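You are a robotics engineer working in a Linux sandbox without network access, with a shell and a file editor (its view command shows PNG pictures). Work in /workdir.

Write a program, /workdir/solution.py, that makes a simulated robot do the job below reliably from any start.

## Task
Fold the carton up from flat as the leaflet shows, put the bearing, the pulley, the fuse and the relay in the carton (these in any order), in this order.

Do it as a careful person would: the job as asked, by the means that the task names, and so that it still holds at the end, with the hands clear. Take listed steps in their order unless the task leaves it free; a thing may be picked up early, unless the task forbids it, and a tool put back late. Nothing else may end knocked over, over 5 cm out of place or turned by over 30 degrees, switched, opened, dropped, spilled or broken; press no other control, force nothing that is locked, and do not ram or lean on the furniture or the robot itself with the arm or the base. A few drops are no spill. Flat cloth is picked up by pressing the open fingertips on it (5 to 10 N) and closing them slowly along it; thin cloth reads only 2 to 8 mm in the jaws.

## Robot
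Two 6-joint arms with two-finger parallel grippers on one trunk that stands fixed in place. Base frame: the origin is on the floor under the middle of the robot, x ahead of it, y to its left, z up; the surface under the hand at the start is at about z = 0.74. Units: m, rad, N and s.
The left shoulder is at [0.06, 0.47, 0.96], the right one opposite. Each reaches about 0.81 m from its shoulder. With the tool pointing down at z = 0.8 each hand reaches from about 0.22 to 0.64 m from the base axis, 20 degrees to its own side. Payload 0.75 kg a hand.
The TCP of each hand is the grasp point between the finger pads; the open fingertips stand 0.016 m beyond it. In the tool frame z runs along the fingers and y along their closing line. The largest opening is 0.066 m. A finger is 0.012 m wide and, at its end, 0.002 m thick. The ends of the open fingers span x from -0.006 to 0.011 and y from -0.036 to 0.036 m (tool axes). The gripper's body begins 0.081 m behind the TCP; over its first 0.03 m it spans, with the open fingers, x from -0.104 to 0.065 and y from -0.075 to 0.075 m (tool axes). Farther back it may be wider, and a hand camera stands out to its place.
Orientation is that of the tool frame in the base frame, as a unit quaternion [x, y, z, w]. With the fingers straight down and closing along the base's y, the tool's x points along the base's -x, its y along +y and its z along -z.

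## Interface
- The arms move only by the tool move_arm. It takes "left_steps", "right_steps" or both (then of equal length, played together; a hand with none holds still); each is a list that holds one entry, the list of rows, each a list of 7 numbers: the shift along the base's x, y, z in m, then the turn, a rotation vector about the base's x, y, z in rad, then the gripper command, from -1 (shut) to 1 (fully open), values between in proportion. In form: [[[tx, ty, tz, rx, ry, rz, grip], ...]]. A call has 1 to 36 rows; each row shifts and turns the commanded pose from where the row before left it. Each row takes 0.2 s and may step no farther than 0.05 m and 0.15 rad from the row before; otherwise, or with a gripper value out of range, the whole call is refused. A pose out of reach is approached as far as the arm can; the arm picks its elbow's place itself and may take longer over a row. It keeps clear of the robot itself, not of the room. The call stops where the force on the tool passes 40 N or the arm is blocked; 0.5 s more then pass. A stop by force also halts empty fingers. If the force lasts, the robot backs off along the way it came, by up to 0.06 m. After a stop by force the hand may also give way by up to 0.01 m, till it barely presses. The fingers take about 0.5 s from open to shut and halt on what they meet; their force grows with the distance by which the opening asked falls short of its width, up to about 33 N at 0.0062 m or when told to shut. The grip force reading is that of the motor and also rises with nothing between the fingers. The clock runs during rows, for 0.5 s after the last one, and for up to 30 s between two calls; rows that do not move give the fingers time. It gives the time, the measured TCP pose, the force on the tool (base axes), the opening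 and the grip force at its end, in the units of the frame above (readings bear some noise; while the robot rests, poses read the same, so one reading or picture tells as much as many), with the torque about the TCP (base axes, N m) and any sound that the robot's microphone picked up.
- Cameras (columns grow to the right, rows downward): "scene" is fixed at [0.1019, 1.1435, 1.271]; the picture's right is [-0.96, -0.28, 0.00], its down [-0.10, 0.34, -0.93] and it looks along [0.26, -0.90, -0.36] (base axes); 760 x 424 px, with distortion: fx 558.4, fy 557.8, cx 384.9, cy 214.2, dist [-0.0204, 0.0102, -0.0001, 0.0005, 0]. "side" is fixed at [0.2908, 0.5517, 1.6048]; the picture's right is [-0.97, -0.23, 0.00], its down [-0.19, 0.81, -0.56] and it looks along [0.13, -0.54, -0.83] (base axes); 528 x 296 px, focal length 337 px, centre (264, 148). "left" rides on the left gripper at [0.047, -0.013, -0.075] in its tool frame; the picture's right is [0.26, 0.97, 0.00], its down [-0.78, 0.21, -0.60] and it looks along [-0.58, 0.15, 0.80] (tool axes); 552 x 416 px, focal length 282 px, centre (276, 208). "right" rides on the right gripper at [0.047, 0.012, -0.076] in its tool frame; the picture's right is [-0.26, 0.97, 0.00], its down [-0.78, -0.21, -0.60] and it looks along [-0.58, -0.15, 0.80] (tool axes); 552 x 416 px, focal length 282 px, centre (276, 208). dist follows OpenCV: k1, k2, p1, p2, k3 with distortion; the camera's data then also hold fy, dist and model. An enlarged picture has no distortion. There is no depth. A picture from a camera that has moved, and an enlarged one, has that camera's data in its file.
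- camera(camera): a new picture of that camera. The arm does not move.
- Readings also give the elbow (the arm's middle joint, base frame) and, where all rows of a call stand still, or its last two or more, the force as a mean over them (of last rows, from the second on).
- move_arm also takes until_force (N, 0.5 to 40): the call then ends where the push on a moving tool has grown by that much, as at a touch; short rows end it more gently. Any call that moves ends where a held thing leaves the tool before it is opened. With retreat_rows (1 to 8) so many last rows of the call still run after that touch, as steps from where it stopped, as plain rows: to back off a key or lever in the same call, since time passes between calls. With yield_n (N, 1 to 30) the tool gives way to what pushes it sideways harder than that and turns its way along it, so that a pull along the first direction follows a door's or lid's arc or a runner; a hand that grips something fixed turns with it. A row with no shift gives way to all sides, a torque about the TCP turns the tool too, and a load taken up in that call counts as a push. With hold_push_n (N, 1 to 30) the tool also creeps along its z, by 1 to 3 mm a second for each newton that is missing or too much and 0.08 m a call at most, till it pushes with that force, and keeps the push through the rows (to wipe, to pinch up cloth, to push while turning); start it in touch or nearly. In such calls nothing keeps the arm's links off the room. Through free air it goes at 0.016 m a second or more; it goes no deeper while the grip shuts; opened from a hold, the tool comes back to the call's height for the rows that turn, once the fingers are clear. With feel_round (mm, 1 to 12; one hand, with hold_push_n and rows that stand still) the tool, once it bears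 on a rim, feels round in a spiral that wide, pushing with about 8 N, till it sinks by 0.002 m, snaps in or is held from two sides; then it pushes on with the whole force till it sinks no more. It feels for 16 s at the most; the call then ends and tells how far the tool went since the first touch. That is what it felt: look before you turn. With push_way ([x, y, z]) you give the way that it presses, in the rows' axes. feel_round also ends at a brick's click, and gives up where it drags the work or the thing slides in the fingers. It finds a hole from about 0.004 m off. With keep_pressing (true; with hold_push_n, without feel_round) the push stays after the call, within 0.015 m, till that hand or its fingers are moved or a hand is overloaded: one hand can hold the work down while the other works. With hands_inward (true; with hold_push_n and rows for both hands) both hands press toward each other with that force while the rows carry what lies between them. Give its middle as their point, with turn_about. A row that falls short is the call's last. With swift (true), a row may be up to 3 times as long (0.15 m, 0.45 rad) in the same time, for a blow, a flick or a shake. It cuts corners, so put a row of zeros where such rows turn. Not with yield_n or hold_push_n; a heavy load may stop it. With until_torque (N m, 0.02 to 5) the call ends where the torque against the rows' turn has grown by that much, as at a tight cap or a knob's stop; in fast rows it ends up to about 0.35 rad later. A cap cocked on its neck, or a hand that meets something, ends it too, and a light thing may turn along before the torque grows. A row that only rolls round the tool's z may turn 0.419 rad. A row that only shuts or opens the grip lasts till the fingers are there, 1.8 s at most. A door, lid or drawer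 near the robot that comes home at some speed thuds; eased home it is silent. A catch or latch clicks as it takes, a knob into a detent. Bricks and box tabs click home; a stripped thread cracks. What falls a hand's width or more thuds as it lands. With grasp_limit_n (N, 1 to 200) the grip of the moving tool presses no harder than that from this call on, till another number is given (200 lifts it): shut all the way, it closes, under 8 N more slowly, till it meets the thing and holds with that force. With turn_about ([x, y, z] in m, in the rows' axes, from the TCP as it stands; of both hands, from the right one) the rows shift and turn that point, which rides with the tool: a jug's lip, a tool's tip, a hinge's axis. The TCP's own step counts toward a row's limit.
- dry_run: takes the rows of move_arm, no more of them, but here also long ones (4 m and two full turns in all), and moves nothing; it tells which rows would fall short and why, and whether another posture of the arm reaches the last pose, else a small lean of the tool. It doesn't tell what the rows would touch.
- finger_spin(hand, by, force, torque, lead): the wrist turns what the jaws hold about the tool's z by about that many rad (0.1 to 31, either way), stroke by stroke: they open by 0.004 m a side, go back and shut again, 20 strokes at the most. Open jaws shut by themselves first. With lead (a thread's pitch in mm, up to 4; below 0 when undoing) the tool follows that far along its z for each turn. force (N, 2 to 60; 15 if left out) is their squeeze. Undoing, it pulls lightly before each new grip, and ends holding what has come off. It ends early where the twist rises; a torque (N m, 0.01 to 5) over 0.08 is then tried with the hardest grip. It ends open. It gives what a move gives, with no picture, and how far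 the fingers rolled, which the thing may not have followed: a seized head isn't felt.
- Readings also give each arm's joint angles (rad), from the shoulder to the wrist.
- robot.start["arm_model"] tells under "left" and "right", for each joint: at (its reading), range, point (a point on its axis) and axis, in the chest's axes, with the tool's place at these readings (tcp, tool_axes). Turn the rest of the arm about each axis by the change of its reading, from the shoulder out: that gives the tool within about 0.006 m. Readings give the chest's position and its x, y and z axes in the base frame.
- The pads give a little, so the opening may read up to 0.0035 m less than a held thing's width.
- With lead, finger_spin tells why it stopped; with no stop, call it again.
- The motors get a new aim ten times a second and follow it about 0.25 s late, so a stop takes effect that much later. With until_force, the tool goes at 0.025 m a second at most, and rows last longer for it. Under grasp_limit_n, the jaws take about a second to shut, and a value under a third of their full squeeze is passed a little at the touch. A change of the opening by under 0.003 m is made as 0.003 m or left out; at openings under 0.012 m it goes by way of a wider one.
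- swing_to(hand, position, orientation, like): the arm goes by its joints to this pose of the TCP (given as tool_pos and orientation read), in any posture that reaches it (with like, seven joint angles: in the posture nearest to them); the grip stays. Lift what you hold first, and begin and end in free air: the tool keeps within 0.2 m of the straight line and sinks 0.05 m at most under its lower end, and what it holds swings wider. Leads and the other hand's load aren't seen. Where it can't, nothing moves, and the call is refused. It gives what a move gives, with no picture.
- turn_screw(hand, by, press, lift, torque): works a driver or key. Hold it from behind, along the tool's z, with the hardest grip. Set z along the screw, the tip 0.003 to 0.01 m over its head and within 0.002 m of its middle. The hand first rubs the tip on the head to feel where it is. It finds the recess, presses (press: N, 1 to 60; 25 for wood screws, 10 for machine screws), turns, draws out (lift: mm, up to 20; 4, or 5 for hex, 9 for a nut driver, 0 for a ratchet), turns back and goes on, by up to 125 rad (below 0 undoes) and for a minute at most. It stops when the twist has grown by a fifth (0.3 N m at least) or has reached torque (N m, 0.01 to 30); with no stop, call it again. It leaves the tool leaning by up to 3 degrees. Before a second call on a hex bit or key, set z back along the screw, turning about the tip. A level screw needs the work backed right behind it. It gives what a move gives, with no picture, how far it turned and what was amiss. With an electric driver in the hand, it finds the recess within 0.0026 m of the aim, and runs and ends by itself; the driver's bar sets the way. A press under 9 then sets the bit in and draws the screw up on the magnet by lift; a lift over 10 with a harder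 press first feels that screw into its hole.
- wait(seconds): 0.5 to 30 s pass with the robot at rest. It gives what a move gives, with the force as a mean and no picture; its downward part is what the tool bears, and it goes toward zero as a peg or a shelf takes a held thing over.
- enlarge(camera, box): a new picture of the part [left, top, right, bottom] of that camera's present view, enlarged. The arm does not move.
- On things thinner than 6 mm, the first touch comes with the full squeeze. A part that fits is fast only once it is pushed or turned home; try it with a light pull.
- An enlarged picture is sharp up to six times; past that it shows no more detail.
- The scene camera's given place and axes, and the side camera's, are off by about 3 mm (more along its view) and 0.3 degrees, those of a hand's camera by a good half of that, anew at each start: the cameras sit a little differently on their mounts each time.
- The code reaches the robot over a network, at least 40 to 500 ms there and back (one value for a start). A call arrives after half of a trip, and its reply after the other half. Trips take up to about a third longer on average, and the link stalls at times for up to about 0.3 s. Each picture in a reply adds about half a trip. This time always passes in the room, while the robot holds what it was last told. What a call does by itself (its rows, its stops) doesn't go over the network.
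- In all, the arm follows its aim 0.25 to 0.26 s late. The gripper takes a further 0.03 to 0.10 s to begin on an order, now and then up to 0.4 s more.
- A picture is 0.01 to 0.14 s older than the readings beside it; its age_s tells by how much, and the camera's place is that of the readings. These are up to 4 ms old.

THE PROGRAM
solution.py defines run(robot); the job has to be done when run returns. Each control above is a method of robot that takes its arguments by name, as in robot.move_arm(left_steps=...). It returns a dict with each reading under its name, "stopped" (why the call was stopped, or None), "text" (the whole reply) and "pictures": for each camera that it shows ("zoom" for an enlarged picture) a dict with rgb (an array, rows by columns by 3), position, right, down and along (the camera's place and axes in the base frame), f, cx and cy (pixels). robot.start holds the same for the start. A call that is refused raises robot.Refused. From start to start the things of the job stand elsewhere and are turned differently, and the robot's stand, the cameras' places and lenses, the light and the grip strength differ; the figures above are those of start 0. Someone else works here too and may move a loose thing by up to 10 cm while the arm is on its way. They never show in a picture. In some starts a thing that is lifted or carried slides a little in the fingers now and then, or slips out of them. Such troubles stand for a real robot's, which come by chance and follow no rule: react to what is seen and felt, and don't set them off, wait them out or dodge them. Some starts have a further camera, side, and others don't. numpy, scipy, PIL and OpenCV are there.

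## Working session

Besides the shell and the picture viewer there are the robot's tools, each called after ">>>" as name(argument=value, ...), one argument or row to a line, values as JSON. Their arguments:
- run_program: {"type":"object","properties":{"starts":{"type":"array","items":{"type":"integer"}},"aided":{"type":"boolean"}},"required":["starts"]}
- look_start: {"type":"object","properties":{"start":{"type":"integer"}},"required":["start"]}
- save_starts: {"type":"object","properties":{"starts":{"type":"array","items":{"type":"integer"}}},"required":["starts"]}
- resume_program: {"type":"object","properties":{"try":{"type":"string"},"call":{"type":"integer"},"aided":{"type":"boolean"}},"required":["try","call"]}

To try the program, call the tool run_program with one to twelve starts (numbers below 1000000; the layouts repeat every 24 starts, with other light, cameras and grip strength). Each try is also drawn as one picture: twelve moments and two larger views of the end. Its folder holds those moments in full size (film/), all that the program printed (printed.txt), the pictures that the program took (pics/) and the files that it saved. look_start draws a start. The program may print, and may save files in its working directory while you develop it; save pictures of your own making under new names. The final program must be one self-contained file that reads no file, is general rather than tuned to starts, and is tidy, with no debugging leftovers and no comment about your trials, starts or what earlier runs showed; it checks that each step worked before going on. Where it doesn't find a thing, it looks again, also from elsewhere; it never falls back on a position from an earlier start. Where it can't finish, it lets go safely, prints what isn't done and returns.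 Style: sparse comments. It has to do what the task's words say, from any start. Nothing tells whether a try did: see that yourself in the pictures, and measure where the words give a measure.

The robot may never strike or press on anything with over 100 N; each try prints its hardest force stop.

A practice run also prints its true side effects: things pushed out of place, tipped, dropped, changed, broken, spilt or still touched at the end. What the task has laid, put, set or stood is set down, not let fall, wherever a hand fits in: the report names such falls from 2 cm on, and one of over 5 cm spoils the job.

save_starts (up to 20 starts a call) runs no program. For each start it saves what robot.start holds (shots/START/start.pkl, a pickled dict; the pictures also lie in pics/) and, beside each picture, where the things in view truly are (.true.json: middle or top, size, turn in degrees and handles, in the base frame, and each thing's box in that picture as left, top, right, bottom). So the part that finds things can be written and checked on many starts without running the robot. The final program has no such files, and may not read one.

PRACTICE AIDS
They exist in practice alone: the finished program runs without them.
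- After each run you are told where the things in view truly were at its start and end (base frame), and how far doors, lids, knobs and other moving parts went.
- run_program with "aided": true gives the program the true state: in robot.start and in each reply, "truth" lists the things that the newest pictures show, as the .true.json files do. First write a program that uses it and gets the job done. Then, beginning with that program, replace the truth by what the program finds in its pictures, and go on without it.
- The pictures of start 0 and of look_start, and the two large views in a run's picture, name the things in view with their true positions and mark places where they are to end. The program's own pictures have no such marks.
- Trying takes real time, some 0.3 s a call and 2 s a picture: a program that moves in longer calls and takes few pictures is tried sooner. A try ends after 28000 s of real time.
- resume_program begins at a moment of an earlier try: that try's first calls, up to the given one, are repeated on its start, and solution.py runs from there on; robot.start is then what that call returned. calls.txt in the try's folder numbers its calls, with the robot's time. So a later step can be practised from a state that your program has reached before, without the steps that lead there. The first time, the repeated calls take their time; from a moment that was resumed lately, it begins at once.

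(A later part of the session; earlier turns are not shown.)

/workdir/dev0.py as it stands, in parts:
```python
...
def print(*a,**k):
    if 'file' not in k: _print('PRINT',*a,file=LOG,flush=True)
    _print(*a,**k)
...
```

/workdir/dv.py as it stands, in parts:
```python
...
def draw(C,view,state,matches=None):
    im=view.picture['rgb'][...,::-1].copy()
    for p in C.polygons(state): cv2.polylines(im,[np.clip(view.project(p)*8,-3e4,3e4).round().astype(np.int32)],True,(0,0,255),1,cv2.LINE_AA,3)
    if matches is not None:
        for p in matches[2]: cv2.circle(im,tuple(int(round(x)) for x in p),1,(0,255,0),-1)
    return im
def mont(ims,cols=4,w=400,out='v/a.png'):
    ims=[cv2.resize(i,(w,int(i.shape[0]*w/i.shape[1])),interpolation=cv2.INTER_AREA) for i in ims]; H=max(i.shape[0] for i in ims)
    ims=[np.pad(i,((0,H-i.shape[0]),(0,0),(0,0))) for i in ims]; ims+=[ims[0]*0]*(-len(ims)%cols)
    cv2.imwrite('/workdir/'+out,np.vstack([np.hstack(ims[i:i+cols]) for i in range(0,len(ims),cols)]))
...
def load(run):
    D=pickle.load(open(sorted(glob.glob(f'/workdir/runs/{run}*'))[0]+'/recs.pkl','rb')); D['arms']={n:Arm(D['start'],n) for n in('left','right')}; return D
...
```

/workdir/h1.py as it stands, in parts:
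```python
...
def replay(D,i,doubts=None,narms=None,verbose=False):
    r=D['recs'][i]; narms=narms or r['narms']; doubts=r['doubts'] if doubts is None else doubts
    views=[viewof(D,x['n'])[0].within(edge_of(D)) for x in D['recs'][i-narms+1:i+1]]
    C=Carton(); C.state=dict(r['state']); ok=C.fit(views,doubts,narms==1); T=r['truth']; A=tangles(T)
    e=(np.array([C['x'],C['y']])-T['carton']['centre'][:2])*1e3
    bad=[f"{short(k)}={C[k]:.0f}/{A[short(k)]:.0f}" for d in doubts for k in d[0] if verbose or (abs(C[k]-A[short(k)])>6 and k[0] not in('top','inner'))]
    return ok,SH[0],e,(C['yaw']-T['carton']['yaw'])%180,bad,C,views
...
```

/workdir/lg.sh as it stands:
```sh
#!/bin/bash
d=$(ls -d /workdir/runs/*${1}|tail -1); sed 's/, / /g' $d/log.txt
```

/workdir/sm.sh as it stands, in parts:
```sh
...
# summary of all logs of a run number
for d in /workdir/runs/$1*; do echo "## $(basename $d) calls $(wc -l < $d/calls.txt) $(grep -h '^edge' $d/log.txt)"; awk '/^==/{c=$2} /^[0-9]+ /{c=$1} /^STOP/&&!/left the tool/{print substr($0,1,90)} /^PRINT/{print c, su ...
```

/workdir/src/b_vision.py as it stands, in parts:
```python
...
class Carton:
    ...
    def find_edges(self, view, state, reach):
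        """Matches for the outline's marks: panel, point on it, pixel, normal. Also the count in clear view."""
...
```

```bash
cd /workdir && ./lg.sh | grep -B7 -A1 "^STOP.*40 N" | cut -c1-150; ./lg.sh | grep "^==" | cut -d' ' -f2 | paste -sd' '
```

```text
    [-40 -71 50] at [-41 -70 50] w45 [-12 -6 3] 13 fw=99
    [-40 -59 47] at [-41 -61 49] w45 [-13 -6 5] 17 fw=110
    [-40 -49 41] at [-40 -48 40] w44 [-11 -6 6] 16 fw=129 rfe=0
    [-40 -41 35] at [-38 -44 31] w45 [-12 -9 16] 14 fw=140 lfe=-9 rfe=-9
    [-40 -36 29] at [-38 -41 26] w45 [-14 -14 24] 16 fw=148 lfe=-28 rfe=-28
    [-40 -33 23] at [-38 -37 19] w44 [-10 -9 22] 15 fw=160 lfe=-72 rfe=-72
    [-40 -31 18] at [-39 -35 18] w45 [-17 -18 28] 12 fw=161 lfe=-78 rfe=-78
STOP 139 stopped in row 2 (left hand): the force on the tool passed its limit at 40 N (the readings are from after the stop); the commanded pose is no
PRINT Trying to raise the front wall: stopped in row 2 (left hand): the force on the tool passed its limit at 40 N (the readings are from after the st
--
    [85 100 43] at [87 99 43] w0 [-10 7 1] 16 bw=85 lbe=79
257 push_wall left 1 100  | 
    [100 0 86] at [100 -2 87] w66 [-5 6 4] 19 bw=80 fw=86 lbe=92 lfe=90 liw=3 low=90 lwt=36
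    [79 0 70] at [77 1 73] w55 [-6 6 5] 18 bw=81 fw=85 lbe=95 liw=11 lwt=64
    [77 0 53] at [78 0 51] w49 [-4 4 4] 16 bw=86 fw=86 lbe=90 liw=12 low=89 lwt=94
    [75 0 35] at [76 -1 34] w49 [-6 5 6] 15 liw=28 lwt=99
    [87 0 16] at [87 0 16] w36 [-5 6 3] 16 liw=55 lwt=97
STOP 264 stopped in row 4 (right hand): the force on the tool passed its limit at 40 N (the readings are from after the stop); the commanded pose is n
PRINT Trying to roll the left end over: stopped in row 4 (right hand): the force on the tool passed its limit at 40 N (the readings are from after the
0 16 25 27 47 49 64 146 203 215 227 301 349 368 385 403 420 423 425 428
```

>>> run_program(
  starts=[0,3,5,15,21,8],
  aided=true,
)

```text
start 0: the program ran to its end; ended at 849 s after 440 calls; force stops 1, the hardest at 40 N; side effects: none; picture: runs/055_start0/film.png
truly, at the start (base frame, m): carton middle [0.379, 0.028, 0.741], turned -77.0 degrees; bearing middle [0.432, 0.333, 0.75], turned 131.0 degrees; carton inside top [0.383, 0.029, 0.743], turned -77.0 degrees; pulley middle [0.65, 0.175, 0.755], turned 73.0 degrees; fuse middle [0.265, -0.358, 0.754], turned 30.0 degrees; relay middle [0.457, -0.311, 0.756], turned -82.0 degrees; carton left outer wall middle [0.346, 0.171, 0.741], turned to 0.0 degrees (shut 90.0, open 0.0); carton left wall top middle [0.339, 0.203, 0.741], turned to 0.0 degrees (shut 90.0, open 0.0); carton left front ear middle [0.244, 0.15, 0.741], turned to 0.0 degrees (shut 90.0, open 0.0); carton left inner wall middle [0.332, 0.234, 0.741], turned to 0.0 degrees (shut 90.0, open 0.0); carton right front ear middle [0.311, -0.141, 0.741], turned to 0.0 degrees (shut 90.0, open 0.0); carton left back ear middle [0.447, 0.197,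 0.741], turned to 0.0 degrees (shut 90.0, open 0.0); carton front wall middle [0.276, 0.004, 0.741], turned to 0.0 degrees (shut 90.0, open 0.0); carton right outer wall middle [0.412, -0.116, 0.741], turned to 0.0 degrees (shut 90.0, open 0.0); carton right wall top middle [0.419, -0.148, 0.741], turned to 0.0 degrees (shut 90.0, open 0.0); carton right inner wall middle [0.426, -0.179, 0.741], turned to 0.0 degrees (shut 90.0, open 0.0)
truly, at the end (base frame, m): carton middle [0.406, -0.003, 0.741], turned -88.0 degrees; bearing middle [0.365, 0.051, 0.753], turned 146.0 degrees; carton inside top [0.41, -0.003, 0.743], turned -88.0 degrees; pulley middle [0.429, 0.053, 0.758], turned 80.0 degrees; fuse middle [0.399, -0.065, 0.757], turned 2.0 degrees; relay middle [0.408, 0.003, 0.759], turned 5.0 degrees; carton left wall top middle [0.402, 0.112, 0.799], turned to 92.9 degrees (shut 90.0, open 0.0); carton right wall top middle [0.41, -0.119, 0.799], turned to 92.6 degrees (shut 90.0, open 0.0); carton left outer wall middle [0.401, 0.115, 0.771], turned to 89.5 degrees (shut 90.0, open 0.0); carton right outer wall middle [0.41, -0.122, 0.771], turned to 89.5 degrees (shut 90.0, open 0.0); carton left inner wall middle [0.402, 0.108, 0.771], turned to 86.4 degrees (shut 90.0, open 0.0); carton right inner wall middle [0.409, -0.115, 0.771], turned to 86.6 degrees (shut 90.0, open 0.0); carton left back ear middle [0.444, 0.113, 0.77], turned to 89.6 degrees (shut 90.0, open 0.0); carton left front ear middle [0.359, 0.11, 0.77], turned to 89.6 degrees (shut 90.0, open 0.0); carton right front ear middle [0.367, -0.12, 0.77], turned to 89.6 degrees (shut 90.0, open 0.0); carton right back ear middle [0.452, -0.117, 0.77], turned to 89.6 degrees (shut 90.0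, open 0.0)
truly, parts that move: carton left outer wall turns from 90 (shut) to 0 (open) degrees: 0 at the start, -0.2 to 90.7 on the way, 89.5 at the end; carton left wall top turns from 90 (shut) to 0 (open) degrees: 0 at the start, 0 to 98.9 on the way, 92.9 at the end; carton left front ear turns from 90 (shut) to 0 (open) degrees: 0 at the start, -75.3 to 94.7 on the way, 89.6 at the end; carton left inner wall turns from 90 (shut) to 0 (open) degrees: 0 at the start, 0 to 108.8 on the way, 86.4 at the end; carton right front ear turns from 90 (shut) to 0 (open) degrees: 0 at the start, -75.3 to 90 on the way, 89.6 at the end; carton left back ear turns from 90 (shut) to 0 (open) degrees: 0 at the start, -64.3 to 92.7 on the way, 89.6 at the end; carton front wall turns from 90 (shut) to 0 (open) degrees: 0 at the start, 0 to 160.7 on the way, 89.4 at the end; carton right outer wall turns from 90 (shut) to 0 (open) degrees: 0 at the start, -2.2 to 90.5 on the way, 89.5 at the end
Trying to move the bearing aside: the jaws missed the bearing.
Trying to raise the front wall: stopped in row 2 (left hand): the force on the tool passed its limit at 40 N (the readings are from after the stop).
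The carton is folded and holds all four parts.

start 3: the program ran to its end; ended at 823 s after 432 calls; force stops 0; side effects: none; picture: runs/055_start3/film.png
truly, at the start (base frame, m): carton middle [0.465, -0.056, 0.741], turned -57.0 degrees; bearing middle [0.389, 0.422, 0.75], turned -73.0 degrees; carton inside top [0.468, -0.054, 0.743], turned -57.0 degrees; pulley middle [0.404, 0.302, 0.755], turned 175.0 degrees; fuse middle [0.515, -0.346, 0.754], turned -17.0 degrees; relay middle [0.548, -0.439, 0.756], turned -1.0 degrees; carton left wall top middle [0.368, 0.096, 0.741], turned to 0.0 degrees (shut 90.0, open 0.0); carton left inner wall middle [0.351, 0.122, 0.741], turned to 0.0 degrees (shut 90.0, open 0.0); carton left outer wall middle [0.385, 0.068, 0.741], turned to 0.0 degrees (shut 90.0, open 0.0); carton front wall middle [0.376, -0.113, 0.741], turned to 0.0 degrees (shut 90.0, open 0.0); carton left front ear middle [0.296, 0.014, 0.741], turned to 0.0 degrees (shut 90.0, open 0.0); carton left back ear middle [0.472, 0.126, 0.741], turned to 0.0 degrees (shut 90.0, open 0.0); carton right front ear middle [0.457, -0.238, 0.741], turned to 0.0 degrees (shut 90.0, open 0.0); carton right outer wall middle [0.544, -0.18, 0.741], turned to 0.0 degrees (shut 90.0, open 0.0); carton back wall middle [0.554, 0.001, 0.741], turned to 0.0 degrees (shut 90.0, open 0.0); carton right wall top middle [0.561, -0.208, 0.741], turned to 0.0 degrees (shut 90.0, open 0.0)
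truly, at the end (base frame, m): carton middle [0.408, -0.002, 0.741], turned -92.0 degrees; bearing middle [0.373, 0.057, 0.753], turned -67.0 degrees; carton inside top [0.412, -0.002, 0.743], turned -92.0 degrees; pulley middle [0.441, 0.054, 0.758], turned 167.0 degrees; fuse middle [0.402, -0.063, 0.757], turned -1.0 degrees; relay middle [0.415, -0.002, 0.76], turned -4.0 degrees; carton right wall top middle [0.404, -0.117, 0.799], turned to 93.1 degrees (shut 90.0, open 0.0); carton left wall top middle [0.411, 0.113, 0.799], turned to 92.0 degrees (shut 90.0, open 0.0); carton right outer wall middle [0.404, -0.12, 0.771], turned to 89.5 degrees (shut 90.0, open 0.0); carton left outer wall middle [0.411, 0.117, 0.771], turned to 89.5 degrees (shut 90.0, open 0.0); carton right inner wall middle [0.404, -0.113, 0.771], turned to 86.2 degrees (shut 90.0, open 0.0); carton right back ear middle [0.446, -0.118, 0.77], turned to 89.6 degrees (shut 90.0, open 0.0); carton right front ear middle [0.362, -0.115, 0.77], turned to 89.6 degrees (shut 90.0, open 0.0); carton left inner wall middle [0.411, 0.11, 0.771], turned to 87.3 degrees (shut 90.0, open 0.0); carton left front ear middle [0.369, 0.115, 0.77], turned to 89.6 degrees (shut 90.0, open 0.0); carton left back ear middle [0.453, 0.112, 0.77], turned to 89.6 degrees (shut 90.0, open 0.0)
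truly, parts that move: carton left wall top turns from 90 (shut) to 0 (open) degrees: 0 at the start, -0.3 to 98.8 on the way, 92 at the end; carton left inner wall turns from 90 (shut) to 0 (open) degrees: 0 at the start, -0.5 to 112.1 on the way, 87.3 at the end; carton left outer wall turns from 90 (shut) to 0 (open) degrees: 0 at the start, -0.1 to 90.5 on the way, 89.5 at the end; carton front wall turns from 90 (shut) to 0 (open) degrees: 0 at the start, -0.1 to 161.1 on the way, 89.4 at the end; carton left front ear turns from 90 (shut) to 0 (open) degrees: 0 at the start, -77.6 to 90 on the way, 89.6 at the end; carton left back ear turns from 90 (shut) to 0 (open) degrees: 0 at the start, -63.7 to 90.1 on the way, 89.6 at the end; carton right front ear turns from 90 (shut) to 0 (open) degrees: 0 at the start, -77.6 to 90 on the way, 89.6 at the end; carton right outer wall turns from 90 (shut) to 0 (open) degrees: 0 at the start, -2.2 to 90.5 on the way, 89.5 at the end
Trying to raise the front wall: the carton is not where it was looked for.
Trying to put the pulley in the carton: the jaws missed the pulley.
Trying to put the relay in the carton: stopped in row 7 (right hand): the held thing left the tool.
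The carton is folded and holds all four parts.

start 5: the program ran to its end; ended at 932 s after 534 calls; force stops 1, the hardest at 40 N; side effects: none; picture: runs/055_start5/film.png
truly, at the start (base frame, m): carton middle [0.46, 0.031, 0.741], turned -97.0 degrees; bearing middle [0.559, 0.384, 0.75], turned 68.0 degrees; carton inside top [0.464, 0.03, 0.743], turned -97.0 degrees; pulley middle [0.34, 0.299, 0.755], turned -3.0 degrees; fuse middle [0.496, -0.313, 0.754], turned -29.0 degrees; relay middle [0.734, -0.326, 0.756], turned 86.0 degrees; carton left front ear middle [0.376, 0.193, 0.741], turned to 0.0 degrees (shut 90.0, open 0.0); carton front wall middle [0.355, 0.045, 0.741], turned to 0.0 degrees (shut 90.0, open 0.0); carton right front ear middle [0.337, -0.104, 0.741], turned to 0.0 degrees (shut 90.0, open 0.0); carton left outer wall middle [0.479, 0.177, 0.741], turned to 0.0 degrees (shut 90.0, open 0.0); carton left wall top middle [0.483, 0.209, 0.741], turned to 0.0 degrees (shut 90.0, open 0.0); carton left inner wall middle [0.487, 0.241, 0.741], turned to 0.0 degrees (shut 90.0, open 0.0); carton right outer wall middle [0.441, -0.115, 0.741], turned to 0.0 degrees (shut 90.0, open 0.0); carton right wall top middle [0.436, -0.147, 0.741], turned to 0.0 degrees (shut 90.0, open 0.0); carton right inner wall middle [0.432, -0.179, 0.741], turned to 0.0 degrees (shut 90.0, open 0.0); carton left back ear middle [0.583, 0.166, 0.741], turned to 0.0 degrees (shut 90.0, open 0.0)
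truly, at the end (base frame, m): carton middle [0.405, -0.011, 0.741], turned -90.0 degrees; bearing middle [0.368, 0.045, 0.753], turned 77.0 degrees; carton inside top [0.409, -0.012, 0.743], turned -90.0 degrees; pulley middle [0.428, 0.045, 0.758], turned 7.0 degrees; fuse middle [0.392, -0.069, 0.757], turned 0.0 degrees; relay middle [0.408, -0.003, 0.759], turned -1.0 degrees; carton right wall top middle [0.404, -0.127, 0.799], turned to 93.0 degrees (shut 90.0, open 0.0); carton left wall top middle [0.406, 0.104, 0.799], turned to 92.0 degrees (shut 90.0, open 0.0); carton right outer wall middle [0.404, -0.13, 0.771], turned to 89.5 degrees (shut 90.0, open 0.0); carton left outer wall middle [0.406, 0.107, 0.771], turned to 89.5 degrees (shut 90.0, open 0.0); carton right inner wall middle [0.404, -0.123, 0.771], turned to 86.3 degrees (shut 90.0, open 0.0); carton left inner wall middle [0.406, 0.1, 0.771], turned to 87.3 degrees (shut 90.0, open 0.0); carton right front ear middle [0.362, -0.126, 0.77], turned to 89.6 degrees (shut 90.0, open 0.0); carton right back ear middle [0.447, -0.127, 0.77], turned to 89.6 degrees (shut 90.0, open 0.0); carton left back ear middle [0.448, 0.103, 0.77], turned to 89.6 degrees (shut 90.0, open 0.0); carton left front ear middle [0.363, 0.104, 0.77], turned to 89.6 degrees (shut 90.0, open 0.0)
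truly, parts that move: carton left front ear turns from 90 (shut) to 0 (open) degrees: 0 at the start, -76.8 to 97.3 on the way, 89.6 at the end; carton front wall turns from 90 (shut) to 0 (open) degrees: 0 at the start, 0 to 160.9 on the way, 89.3 at the end; carton right front ear turns from 90 (shut) to 0 (open) degrees: 0 at the start, -76.8 to 90 on the way, 89.6 at the end; carton left outer wall turns from 90 (shut) to 0 (open) degrees: 0 at the start, -0.1 to 91 on the way, 89.5 at the end; carton left wall top turns from 90 (shut) to 0 (open) degrees: 0 at the start, -0.6 to 99.2 on the way, 92 at the end; carton left inner wall turns from 90 (shut) to 0 (open) degrees: 0 at the start, -0.6 to 112.5 on the way, 87.3 at the end; carton right outer wall turns from 90 (shut) to 0 (open) degrees: 0 at the start, -2.6 to 90.5 on the way, 89.5 at the end; carton right wall top turns from 90 (shut) to 0 (open) degrees: 0 at the start, -0.1 to 99.8 on the way, 93 at the end
Trying to fold the left ears in: an ear still stands out.
Trying to fold the left ears in: an ear still stands out.
Trying to roll the left end over: the end slips off the finger.
Trying to roll the left end over: stopped in row 2 (right hand): the force on the tool passed its limit at 40 N (the readings are from after the stop).
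Trying to put the fuse in the carton: stopped in row 4 (right hand): the held thing left the tool.
The carton is folded and holds all four parts.

start 15: the program ran to its end; ended at 712 s after 438 calls; force stops 1, the hardest at 40 N; side effects: none; picture: runs/055_start15/film.png
truly, at the start (base frame, m): carton middle [0.499, 0.077, 0.741], turned 75.0 degrees; bearing middle [0.62, 0.459, 0.75], turned -21.0 degrees; carton inside top [0.495, 0.078, 0.743], turned 75.0 degrees; pulley middle [0.442, 0.319, 0.755], turned -48.0 degrees; fuse middle [0.479, -0.253, 0.754], turned 83.0 degrees; relay middle [0.698, -0.187, 0.756], turned -131.0 degrees; carton right back ear middle [0.436, 0.248, 0.741], turned to 0.0 degrees (shut 90.0, open 0.0); carton right inner wall middle [0.553, 0.281, 0.741], turned to 0.0 degrees (shut 90.0, open 0.0); carton right wall top middle [0.545, 0.251, 0.741], turned to 0.0 degrees (shut 90.0, open 0.0); carton right outer wall middle [0.536, 0.219, 0.741], turned to 0.0 degrees (shut 90.0, open 0.0); carton left back ear middle [0.36, -0.041, 0.741], turned to 0.0 degrees (shut 90.0, open 0.0); carton right front ear middle [0.638, 0.195, 0.741], turned to 0.0 degrees (shut 90.0, open 0.0); carton back wall middle [0.397, 0.103, 0.741], turned to 0.0 degrees (shut 90.0, open 0.0); carton left inner wall middle [0.445, -0.128, 0.741], turned to 0.0 degrees (shut 90.0, open 0.0); carton left wall top middle [0.453, -0.097, 0.741], turned to 0.0 degrees (shut 90.0, open 0.0); carton left outer wall middle [0.461, -0.066, 0.741], turned to 0.0 degrees (shut 90.0, open 0.0)
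truly, at the end (base frame, m): carton middle [0.447, 0.001, 0.741], turned 95.0 degrees; bearing middle [0.404, 0.054, 0.753], turned -14.0 degrees; carton inside top [0.443, 0.0, 0.743], turned 95.0 degrees; pulley middle [0.468, 0.059, 0.758], turned -37.0 degrees; fuse middle [0.442, -0.056, 0.757], turned 6.0 degrees; relay middle [0.431, 0.001, 0.759], turned -175.0 degrees; carton left wall top middle [0.457, -0.114, 0.799], turned to 92.1 degrees (shut 90.0, open 0.0); carton right wall top middle [0.436, 0.115, 0.799], turned to 91.2 degrees (shut 90.0, open 0.0); carton left outer wall middle [0.457, -0.118, 0.771], turned to 89.5 degrees (shut 90.0, open 0.0); carton right outer wall middle [0.436, 0.119, 0.771], turned to 89.5 degrees (shut 90.0, open 0.0); carton left back ear middle [0.415, -0.118, 0.77], turned to 89.6 degrees (shut 90.0, open 0.0); carton left inner wall middle [0.457, -0.11, 0.771], turned to 87.2 degrees (shut 90.0, open 0.0); carton right inner wall middle [0.437, 0.111, 0.771], turned to 88.1 degrees (shut 90.0, open 0.0); carton right front ear middle [0.478, 0.119, 0.77], turned to 89.6 degrees (shut 90.0, open 0.0); carton left front ear middle [0.499, -0.11, 0.77], turned to 89.6 degrees (shut 90.0, open 0.0); carton right back ear middle [0.394, 0.111, 0.77], turned to 89.6 degrees (shut 90.0, open 0.0)
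truly, parts that move: carton right back ear turns from 90 (shut) to 0 (open) degrees: 0 at the start, -76.9 to 97.9 on the way, 89.6 at the end; carton right inner wall turns from 90 (shut) to 0 (open) degrees: 0 at the start, -0.1 to 111.3 on the way, 88.1 at the end; carton right wall top turns from 90 (shut) to 0 (open) degrees: 0 at the start, 0 to 99.3 on the way, 91.2 at the end; carton right outer wall turns from 90 (shut) to 0 (open) degrees: 0 at the start, -0.2 to 91.3 on the way, 89.5 at the end; carton left back ear turns from 90 (shut) to 0 (open) degrees: 0 at the start, -76.9 to 90 on the way, 89.6 at the end; carton right front ear turns from 90 (shut) to 0 (open) degrees: 0 at the start, -62.3 to 96.2 on the way, 89.6 at the end; carton back wall turns from 90 (shut) to 0 (open) degrees: 0 at the start, -0.1 to 160.8 on the way, 89.3 at the end; carton left inner wall turns from 90 (shut) to 0 (open) degrees: 0 at the start, 0 to 111.2 on the way, 87.2 at the end
Trying to fold the right ears in: stopped in row 6 (right hand): the force on the tool passed its limit at 40 N (the readings are from after the stop).
The carton is folded and holds all four parts.

start 21: the program ran to its end; ended at 699 s after 413 calls; force stops 0; side effects: none; picture: runs/055_start21/film.png
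truly, at the start (base frame, m): carton middle [0.356, 0.002, 0.741], turned 58.0 degrees; bearing middle [0.26, 0.397, 0.75], turned 109.0 degrees; carton inside top [0.353, 0.004, 0.743], turned 58.0 degrees; pulley middle [0.345, 0.313, 0.755], turned -39.0 degrees; fuse middle [0.264, -0.28, 0.754], turned -62.0 degrees; relay middle [0.624, -0.345, 0.756], turned -46.0 degrees; carton right back ear middle [0.348, 0.184, 0.741], turned to 0.0 degrees (shut 90.0, open 0.0); carton left outer wall middle [0.278, -0.123, 0.741], turned to 0.0 degrees (shut 90.0, open 0.0); carton left front ear middle [0.365, -0.18, 0.741], turned to 0.0 degrees (shut 90.0, open 0.0); carton left wall top middle [0.261, -0.15, 0.741], turned to 0.0 degrees (shut 90.0, open 0.0); carton left inner wall middle [0.244, -0.177, 0.741], turned to 0.0 degrees (shut 90.0, open 0.0); carton back wall middle [0.267, 0.058, 0.741], turned to 0.0 degrees (shut 90.0, open 0.0); carton right outer wall middle [0.435, 0.127, 0.741], turned to 0.0 degrees (shut 90.0, open 0.0); carton right wall top middle [0.452, 0.154, 0.741], turned to 0.0 degrees (shut 90.0, open 0.0); carton right inner wall middle [0.469, 0.181, 0.741], turned to 0.0 degrees (shut 90.0, open 0.0); carton left back ear middle [0.188, -0.069, 0.741], turned to 0.0 degrees (shut 90.0, open 0.0)
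truly, at the end (base frame, m): carton middle [0.402, 0.003, 0.741], turned 93.0 degrees; bearing middle [0.365, 0.061, 0.753], turned 132.0 degrees; carton inside top [0.398, 0.002, 0.743], turned 93.0 degrees; pulley middle [0.43, 0.062, 0.758], turned -32.0 degrees; fuse middle [0.402, -0.059, 0.757], turned 3.0 degrees; relay middle [0.406, 0.001, 0.759], turned 3.0 degrees; carton right wall top middle [0.396, 0.118, 0.799], turned to 92.4 degrees (shut 90.0, open 0.0); carton left wall top middle [0.407, -0.113, 0.799], turned to 92.5 degrees (shut 90.0, open 0.0); carton right outer wall middle [0.396, 0.121, 0.771], turned to 89.5 degrees (shut 90.0, open 0.0); carton left outer wall middle [0.407, -0.116, 0.771], turned to 89.5 degrees (shut 90.0, open 0.0); carton right inner wall middle [0.397, 0.114, 0.771], turned to 86.9 degrees (shut 90.0, open 0.0); carton right front ear middle [0.439, 0.119, 0.77], turned to 89.6 degrees (shut 90.0, open 0.0); carton left inner wall middle [0.407, -0.109, 0.771], turned to 86.8 degrees (shut 90.0, open 0.0); carton right back ear middle [0.354, 0.116, 0.77], turned to 89.6 degrees (shut 90.0, open 0.0); carton left back ear middle [0.365, -0.114, 0.77], turned to 89.6 degrees (shut 90.0, open 0.0); carton left front ear middle [0.449, -0.111, 0.77], turned to 89.6 degrees (shut 90.0, open 0.0)
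truly, parts that move: carton right back ear turns from 90 (shut) to 0 (open) degrees: 0 at the start, -76 to 97.1 on the way, 89.6 at the end; carton left outer wall turns from 90 (shut) to 0 (open) degrees: 0 at the start, -1.7 to 90.5 on the way, 89.5 at the end; carton left front ear turns from 90 (shut) to 0 (open) degrees: 0 at the start, -69.6 to 90 on the way, 89.6 at the end; carton left wall top turns from 90 (shut) to 0 (open) degrees: 0 at the start, 0 to 98.7 on the way, 92.5 at the end; carton left inner wall turns from 90 (shut) to 0 (open) degrees: 0 at the start, 0 to 110.8 on the way, 86.8 at the end; carton back wall turns from 90 (shut) to 0 (open) degrees: 0 at the start, 0 to 160.7 on the way, 89.3 at the end; carton right outer wall turns from 90 (shut) to 0 (open) degrees: 0 at the start, -0.2 to 91.3 on the way, 89.5 at the end; carton right wall top turns from 90 (shut) to 0 (open) degrees: 0 at the start, 0 to 98.3 on the way, 92.4 at the end
Trying to raise the front wall: the carton is not where it was looked for.
The carton is folded and holds all four parts.

start 8: the program ran to its end; ended at 702 s after 437 calls; force stops 1, the hardest at 40 N; side effects: none; picture: runs/055_start8/film.png
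truly, at the start (base frame, m): carton middle [0.444, 0.073, 0.741], turned 90.0 degrees; bearing middle [0.476, 0.395, 0.75], turned 97.0 degrees; carton inside top [0.44, 0.073, 0.743], turned 90.0 degrees; pulley middle [0.643, 0.161, 0.755], turned -118.0 degrees; fuse middle [0.393, -0.399, 0.754], turned -10.0 degrees; relay middle [0.546, -0.268, 0.756], turned -18.0 degrees; carton right back ear middle [0.339, 0.222, 0.741], turned to 0.0 degrees (shut 90.0, open 0.0); carton right outer wall middle [0.443, 0.221, 0.741], turned to 0.0 degrees (shut 90.0, open 0.0); carton right wall top middle [0.443, 0.253, 0.741], turned to 0.0 degrees (shut 90.0, open 0.0); carton right inner wall middle [0.442, 0.285, 0.741], turned to 0.0 degrees (shut 90.0, open 0.0); carton left back ear middle [0.341, -0.077, 0.741], turned to 0.0 degrees (shut 90.0, open 0.0); carton back wall middle [0.338, 0.072, 0.741], turned to 0.0 degrees (shut 90.0, open 0.0); carton left wall top middle [0.445, -0.107, 0.741], turned to 0.0 degrees (shut 90.0, open 0.0); carton left inner wall middle [0.446, -0.138, 0.741], turned to 0.0 degrees (shut 90.0, open 0.0); carton left outer wall middle [0.445, -0.074, 0.741], turned to 0.0 degrees (shut 90.0, open 0.0); carton right front ear middle [0.547, 0.224, 0.741], turned to 0.0 degrees (shut 90.0, open 0.0)
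truly, at the end (base frame, m): carton middle [0.415, 0.008, 0.741], turned 93.0 degrees; bearing middle [0.377, 0.061, 0.753], turned 111.0 degrees; carton inside top [0.411, 0.008, 0.743], turned 93.0 degrees; pulley middle [0.442, 0.065, 0.758], turned -109.0 degrees; fuse middle [0.41, -0.051, 0.757], turned 3.0 degrees; relay middle [0.418, 0.009, 0.759], turned 2.0 degrees; carton right wall top middle [0.408, 0.123, 0.799], turned to 91.6 degrees (shut 90.0, open 0.0); carton left wall top middle [0.422, -0.107, 0.799], turned to 92.5 degrees (shut 90.0, open 0.0); carton right outer wall middle [0.408, 0.126, 0.771], turned to 89.5 degrees (shut 90.0, open 0.0); carton left outer wall middle [0.422, -0.11, 0.771], turned to 89.5 degrees (shut 90.0, open 0.0); carton right inner wall middle [0.408, 0.119, 0.771], turned to 87.7 degrees (shut 90.0, open 0.0); carton left inner wall middle [0.422, -0.103, 0.771], turned to 86.8 degrees (shut 90.0, open 0.0); carton right front ear middle [0.45, 0.125, 0.77], turned to 89.6 degrees (shut 90.0, open 0.0); carton left back ear middle [0.38, -0.109, 0.77], turned to 89.6 degrees (shut 90.0, open 0.0); carton right back ear middle [0.366, 0.12, 0.77], turned to 89.6 degrees (shut 90.0, open 0.0); carton left front ear middle [0.464, -0.104, 0.77], turned to 89.6 degrees (shut 90.0, open 0.0)
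truly, parts that move: carton right back ear turns from 90 (shut) to 0 (open) degrees: 0 at the start, -76.4 to 96.9 on the way, 89.6 at the end; carton right outer wall turns from 90 (shut) to 0 (open) degrees: 0 at the start, -0.1 to 91.3 on the way, 89.5 at the end; carton right wall top turns from 90 (shut) to 0 (open) degrees: 0 at the start, 0 to 99.2 on the way, 91.6 at the end; carton right inner wall turns from 90 (shut) to 0 (open) degrees: 0 at the start, -0.1 to 109.1 on the way, 87.7 at the end; carton left back ear turns from 90 (shut) to 0 (open) degrees: 0 at the start, -76.4 to 90 on the way, 89.6 at the end; carton back wall turns from 90 (shut) to 0 (open) degrees: 0 at the start, 0 to 160.9 on the way, 89.4 at the end; carton left wall top turns from 90 (shut) to 0 (open) degrees: 0 at the start, -0.1 to 99.5 on the way, 92.5 at the end; carton left inner wall turns from 90 (shut) to 0 (open) degrees: 0 at the start, 0 to 111.4 on the way, 86.8 at the end
Trying to roll the left end over: stopped in row 4 (right hand): the force on the tool passed its limit at 40 N (the readings are from after the stop).
The carton is folded and holds all four parts.
```

```bash
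cd /workdir && mkdir -p old/v55 && cp src/* old/v55/; for s in 3 21; do grep -B6 -A2 "not where" runs/055_start$s/log.txt | sed 's/, / /g' | cut -c1-150; echo; done; grep -A60 "fold the left ears" runs/055_start5/log.txt | grep -v "^    \[" | sed 's/, / /g' | cut -c1-190 | head -34
```

```text
  plant [194 -103 0] ground -0.5 F 18
    [186 -100 0] at [186 -103 0] w66 [-8 -17 8] 17 
    [181 -100 27] at [181 -98 27] w66 [-2 -10 -4] 16 rfe=22
    [168 -100 48] at [169 -98 47] w66 [-1 -8 0] 17 rfe=41
    [205 -100 40] at [203 -98 41] w66 [8 6 -4] 16 rfe=15
94 lift_ear right -1  | 
PRINT Trying to raise the front wall: the carton is not where it was looked for.
104 look lr [436 0] 2.9 z0.2 q0.98 n410 fw=-1 rfe=16 lfe=-0 | c=[439 0] 3 rfe=15
104 look lr [436 0] 2.9 z0.2 q0.98 n410 | c=[439 0] 3 

  plant [195 -103 0] ground 0.8 F 14
    [186 -100 0] at [187 -101 0] w66 [-8 -17 6] 16 
    [181 -100 27] at [180 -99 28] w66 [-1 -8 -4] 14 rfe=22
    [168 -100 48] at [159 -107 45] w66 [0 0 -5] 13 rfe=6
    [205 -100 40] at [203 -99 41] w66 [6 7 -5] 10 
97 lift_ear right -1  | 
PRINT Trying to raise the front wall: the carton is not where it was looked for.
107 look lr [430 -3] -0.6 z0.3 q0.97 n398 fw=-0 rfe=6 lfe=-0 | c=[427 0] 0 rfe=6
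107 look lr [430 -3] -0.5 z0.3 q0.98 n398 | c=[427 0] 0 

== 189 fold the left ears in
189 look lr [390 -2] -0.6 z1.3 q0.95 n453 lfe=-37 lbe=-29 fw=88 bw=84 | c=[390 -9] -1 bw=85 fw=86 lbe=-30 lfe=-37 rbe=-33 rfe=-37
189 look lr [390 -2] -0.6 z1.3 q0.95 n453 | c=[390 -9] -1 
  press r z6.4 F[-3 -4 20] r0.47
195 look l [390 -1] -0.6 z0.9 q0.96 n219 | c=[390 -8] -1 
197 fold_ear left -1  | 
199 fold_ear left 1  | 
202 look lr [391 -3] -1.4 z1.1 q0.96 n379 lfe=49 lbe=82 | c=[391 -10] -2 bw=83 fw=80 lbe=78 lfe=80 rbe=-33 rfe=-37
PRINT Trying to fold the left ears in: an ear still stands out.
207 look lr [391 -3] -1.4 z0.8 q0.95 n382 lfe=46 lbe=84 fw=89 bw=81 | c=[391 -10] -2 bw=83 fw=80 lbe=78 lfe=80 rbe=-33 rfe=-37
207 look lr [391 -3] -1.4 z0.8 q0.95 n381 | c=[391 -10] -2 
  press r z6.3 F[-4 -5 15] r0.47
211 look l [391 -2] -1.5 z0.8 q0.95 n208 | c=[392 -9] -2 
214 push_wall left -1 78  | 
216 fold_ear left -1  | 
219 look lr [391 -2] -1.4 z1.0 q0.94 n381 lfe=42 lbe=84 | c=[392 -9] -2 bw=83 fw=75 lbe=78 lfe=81 rbe=-33 rfe=-37
PRINT Trying to fold the left ears in: an ear still stands out.
224 look lr [391 -3] -1.4 z0.7 q0.93 n389 lfe=50 lbe=85 fw=81 bw=81 | c=[392 -9] -2 bw=83 fw=75 lbe=78 lfe=81 rbe=-33 rfe=-37
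224 look lr [391 -3] -1.4 z0.7 q0.93 n389 | c=[392 -9] -2 
  press r z6.5 F[-6 -8 15] r0.47
228 look l [391 -2] -1.5 z0.8 q0.96 n210 | c=[392 -9] -2 
230 fold_ear left -1  | 
233 look lr [392 -2] -1.3 z1.0 q0.96 n402 lfe=68 lbe=84 | c=[392 -9] -2 bw=83 fw=75 lbe=78 lfe=82 rbe=-33 rfe=-37
== 233 fold the right ears in
233 look lr [392 -2] -1.4 z1.0 q0.97 n406 rfe=-24 rbe=-32 fw=75 bw=81 | c=[392 -9] -2 bw=83 fw=75 lbe=78 lfe=82 rbe=-33 rfe=-37
233 look lr [392 -2] -1.4 z1.0 q0.96 n406 | c=[392 -9] -2 
  press l z6.3 F[-2 3 16] r0.48
238 look r [394 -3] -1.5 z0.4 q0.97 n158 | c=[393 -10] -2 
240 fold_ear right -1  | 
242 fold_ear right 1  | 
245 look lr [393 -3] -1.5 z0.7 q0.95 n335 rfe=78 rbe=76 | c=[393 -10] -2 bw=76 fw=78 lbe=78 lfe=82 rbe=80 rfe=80
== 245 roll the left end over
245 look lr [393 -3] -1.5 z0.8 q0.96 n333 low=-1 lwt=5 liw=-4 | c=[393 -10] -2 bw=76 fw=78 lbe=78 lfe=82 rbe=80 rfe=80
245 look lr [393 -3] -1.5 z0.8 q0.98 n333 | c=[393 -10] -2 
```

```bash
cd /workdir && cat > t1.py <<'E'
from h1 import *
ims=[]
for spec in sys.argv[1:]:
    run,n=spec.split('/'); D=load(run); i=[r['n'] for r in D['recs']].index(int(n))
    ok,q,e,y,bad,C,views=replay(D,i,verbose=True); print(spec,ok,q,e,bad)
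    for v in views: m,_=C.find_edges(v,C.state,3); ims+=[draw(C,v,C.state,m),v.picture['rgb'][...,::-1].copy()]
mont(ims,4,480)
E
python3 t1.py 055_start5/202 055_start5/245; grep -A75 "roll the left" runs/055_start5/log.txt | head -56| sed 's/, / /g; s/| c=.*lwt/lwt/; s/| c=.*//; s/ w66//' | cut -c1-120
```

```text
055_start5/202 True 0.961038961038961 [0.21 7.42] ['lfe=49/80', 'lbe=82/78']
055_start5/245 True 0.9761904761904762 [-0.23  7.12] []
== 245 roll the left end over
245 look lr [393 -3] -1.5 z0.8 q0.96 n333 low=-1 lwt=5 liw=-4 
245 look lr [393 -3] -1.5 z0.8 q0.98 n333 
  press r z6.5 F[-3 -3 18] r0.47
250 look l [395 0] -0.9 z0.7 q0.96 n146 
250 look l [395 0] -0.9 z0.7 q0.97 n146 low=-1 lwt=9 liw=-6 
  plant [246 -1 0] ground 0.4 F 17
    [238 0 0] at [236 -1 0] [-10 13 6] 18 
    [234 0 25] at [234 0 24] [1 7 -6] 19 liw=6 low=5 lwt=7
    [228 0 39] at [230 0 36] [1 6 -5] 17 liw=10 low=7 lwt=10
    [217 0 52] at [207 -8 48] [0 0 -6] 18 low=0 liw=0 lwt=0
    [197 0 57] at [188 -7 57] [-7 6 1] 17 
    [258 0 38] at [258 2 39] [7 -4 -3] 15 
259 lift_flap left  | 
261 look l [395 0] -0.9 z0.9 q0.99 n148 low=-2 lwt=8 liw=-4 
  plant [247 -3 0] ground 0.4 F 18
    [238 0 0] at [236 -2 1] [-9 13 6] 16 
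    [234 0 25] at [234 -2 24] [-1 7 -6] 14 liw=6 low=5 lwt=6
    [228 0 39] at [230 -2 36] [0 7 -4] 15 liw=10 low=7 lwt=11
    [217 0 52] at [208 -9 47] [0 0 -7] 15 low=0 liw=0 lwt=0
    [197 0 57] at [187 -6 57] [-7 6 2] 14 
    [258 0 38] at [257 2 40] [8 -4 -4] 15 
269 lift_flap left  | 
271 look l [395 0] -0.9 z0.7 q0.97 n148 low=-1 lwt=8 liw=-6 
  plant [245 0 0] ground 0.7 F 14
    [238 0 0] at [236 -2 0] [-5 11 5] 12 
    [234 0 25] at [233 -2 25] [0 7 -7] 15 liw=7 low=5 lwt=7
    [228 0 39] at [228 -1 38] [0 7 -4] 14 liw=10 low=8 lwt=11
    [217 0 52] at [208 -10 48] [2 -1 -7] 15 low=0 liw=0 lwt=0
    [197 0 57] at [186 -8 58] [-7 5 1] 15 
    [258 0 38] at [257 2 40] [7 -5 -3] 14 
279 lift_flap left  | 
281 look l [395 0] -0.9 z0.8 q0.94 n147 low=-2 lwt=8 liw=-3 
PRINT Trying to roll the left end over: the end slips off the finger.
287 look lr [394 -3] -1.4 z0.8 q0.96 n342 low=-1 lwt=4 liw=-4 
287 look lr [394 -3] -1.4 z0.8 q0.97 n342 
  press r z6.3 F[-6 -7 19] r0.47
293 look l [396 -1] -1.0 z0.7 q0.97 n147 
293 look l [396 -1] -1.0 z0.7 q0.98 n147 low=-1 lwt=8 liw=-6 
  plant [246 -3 0] ground 0.5 F 14
    [238 0 0] at [237 -2 0] [-7 12 6] 22 rfe=79
    [234 0 26] at [234 -2 27] [1 8 -4] 20 liw=8 low=5 lwt=8
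    [228 0 39] at [230 -2 37] [0 8 -4] 21 liw=10 low=8 lwt=11
    [217 0 52] at [208 -10 48] [0 0 -6] 21 low=0 liw=0 lwt=0
    [197 0 57] at [187 -8 58] [-7 6 2] 20 
    [258 0 38] at [258 1 40] [8 -4 -4] 19 
301 lift_flap left  | 
303 look l [396 -1] -1.0 z0.7 q0.99 n147 low=-1 lwt=8 liw=-7 
  plant [247 -3 0] ground 0.5 F 18
    [238 0 0] at [237 -4 0] [-4 10 3] 23 
    [234 0 27] at [234 -3 25] [-2 9 -6] 23 liw=8 low=4 lwt=8
    [228 0 39] at [230 -3 37] [0 8 -5] 19 liw=10 low=7 lwt=11
    [217 0 52] at [207 -10 48] [0 1 -6] 18 low=0 liw=0 lwt=0
    [197 0 57] at [187 -8 58] [-8 6 1] 18 
    [258 0 38] at [257 2 40] [8 -4 -4] 17 
312 lift_flap left  | 
```

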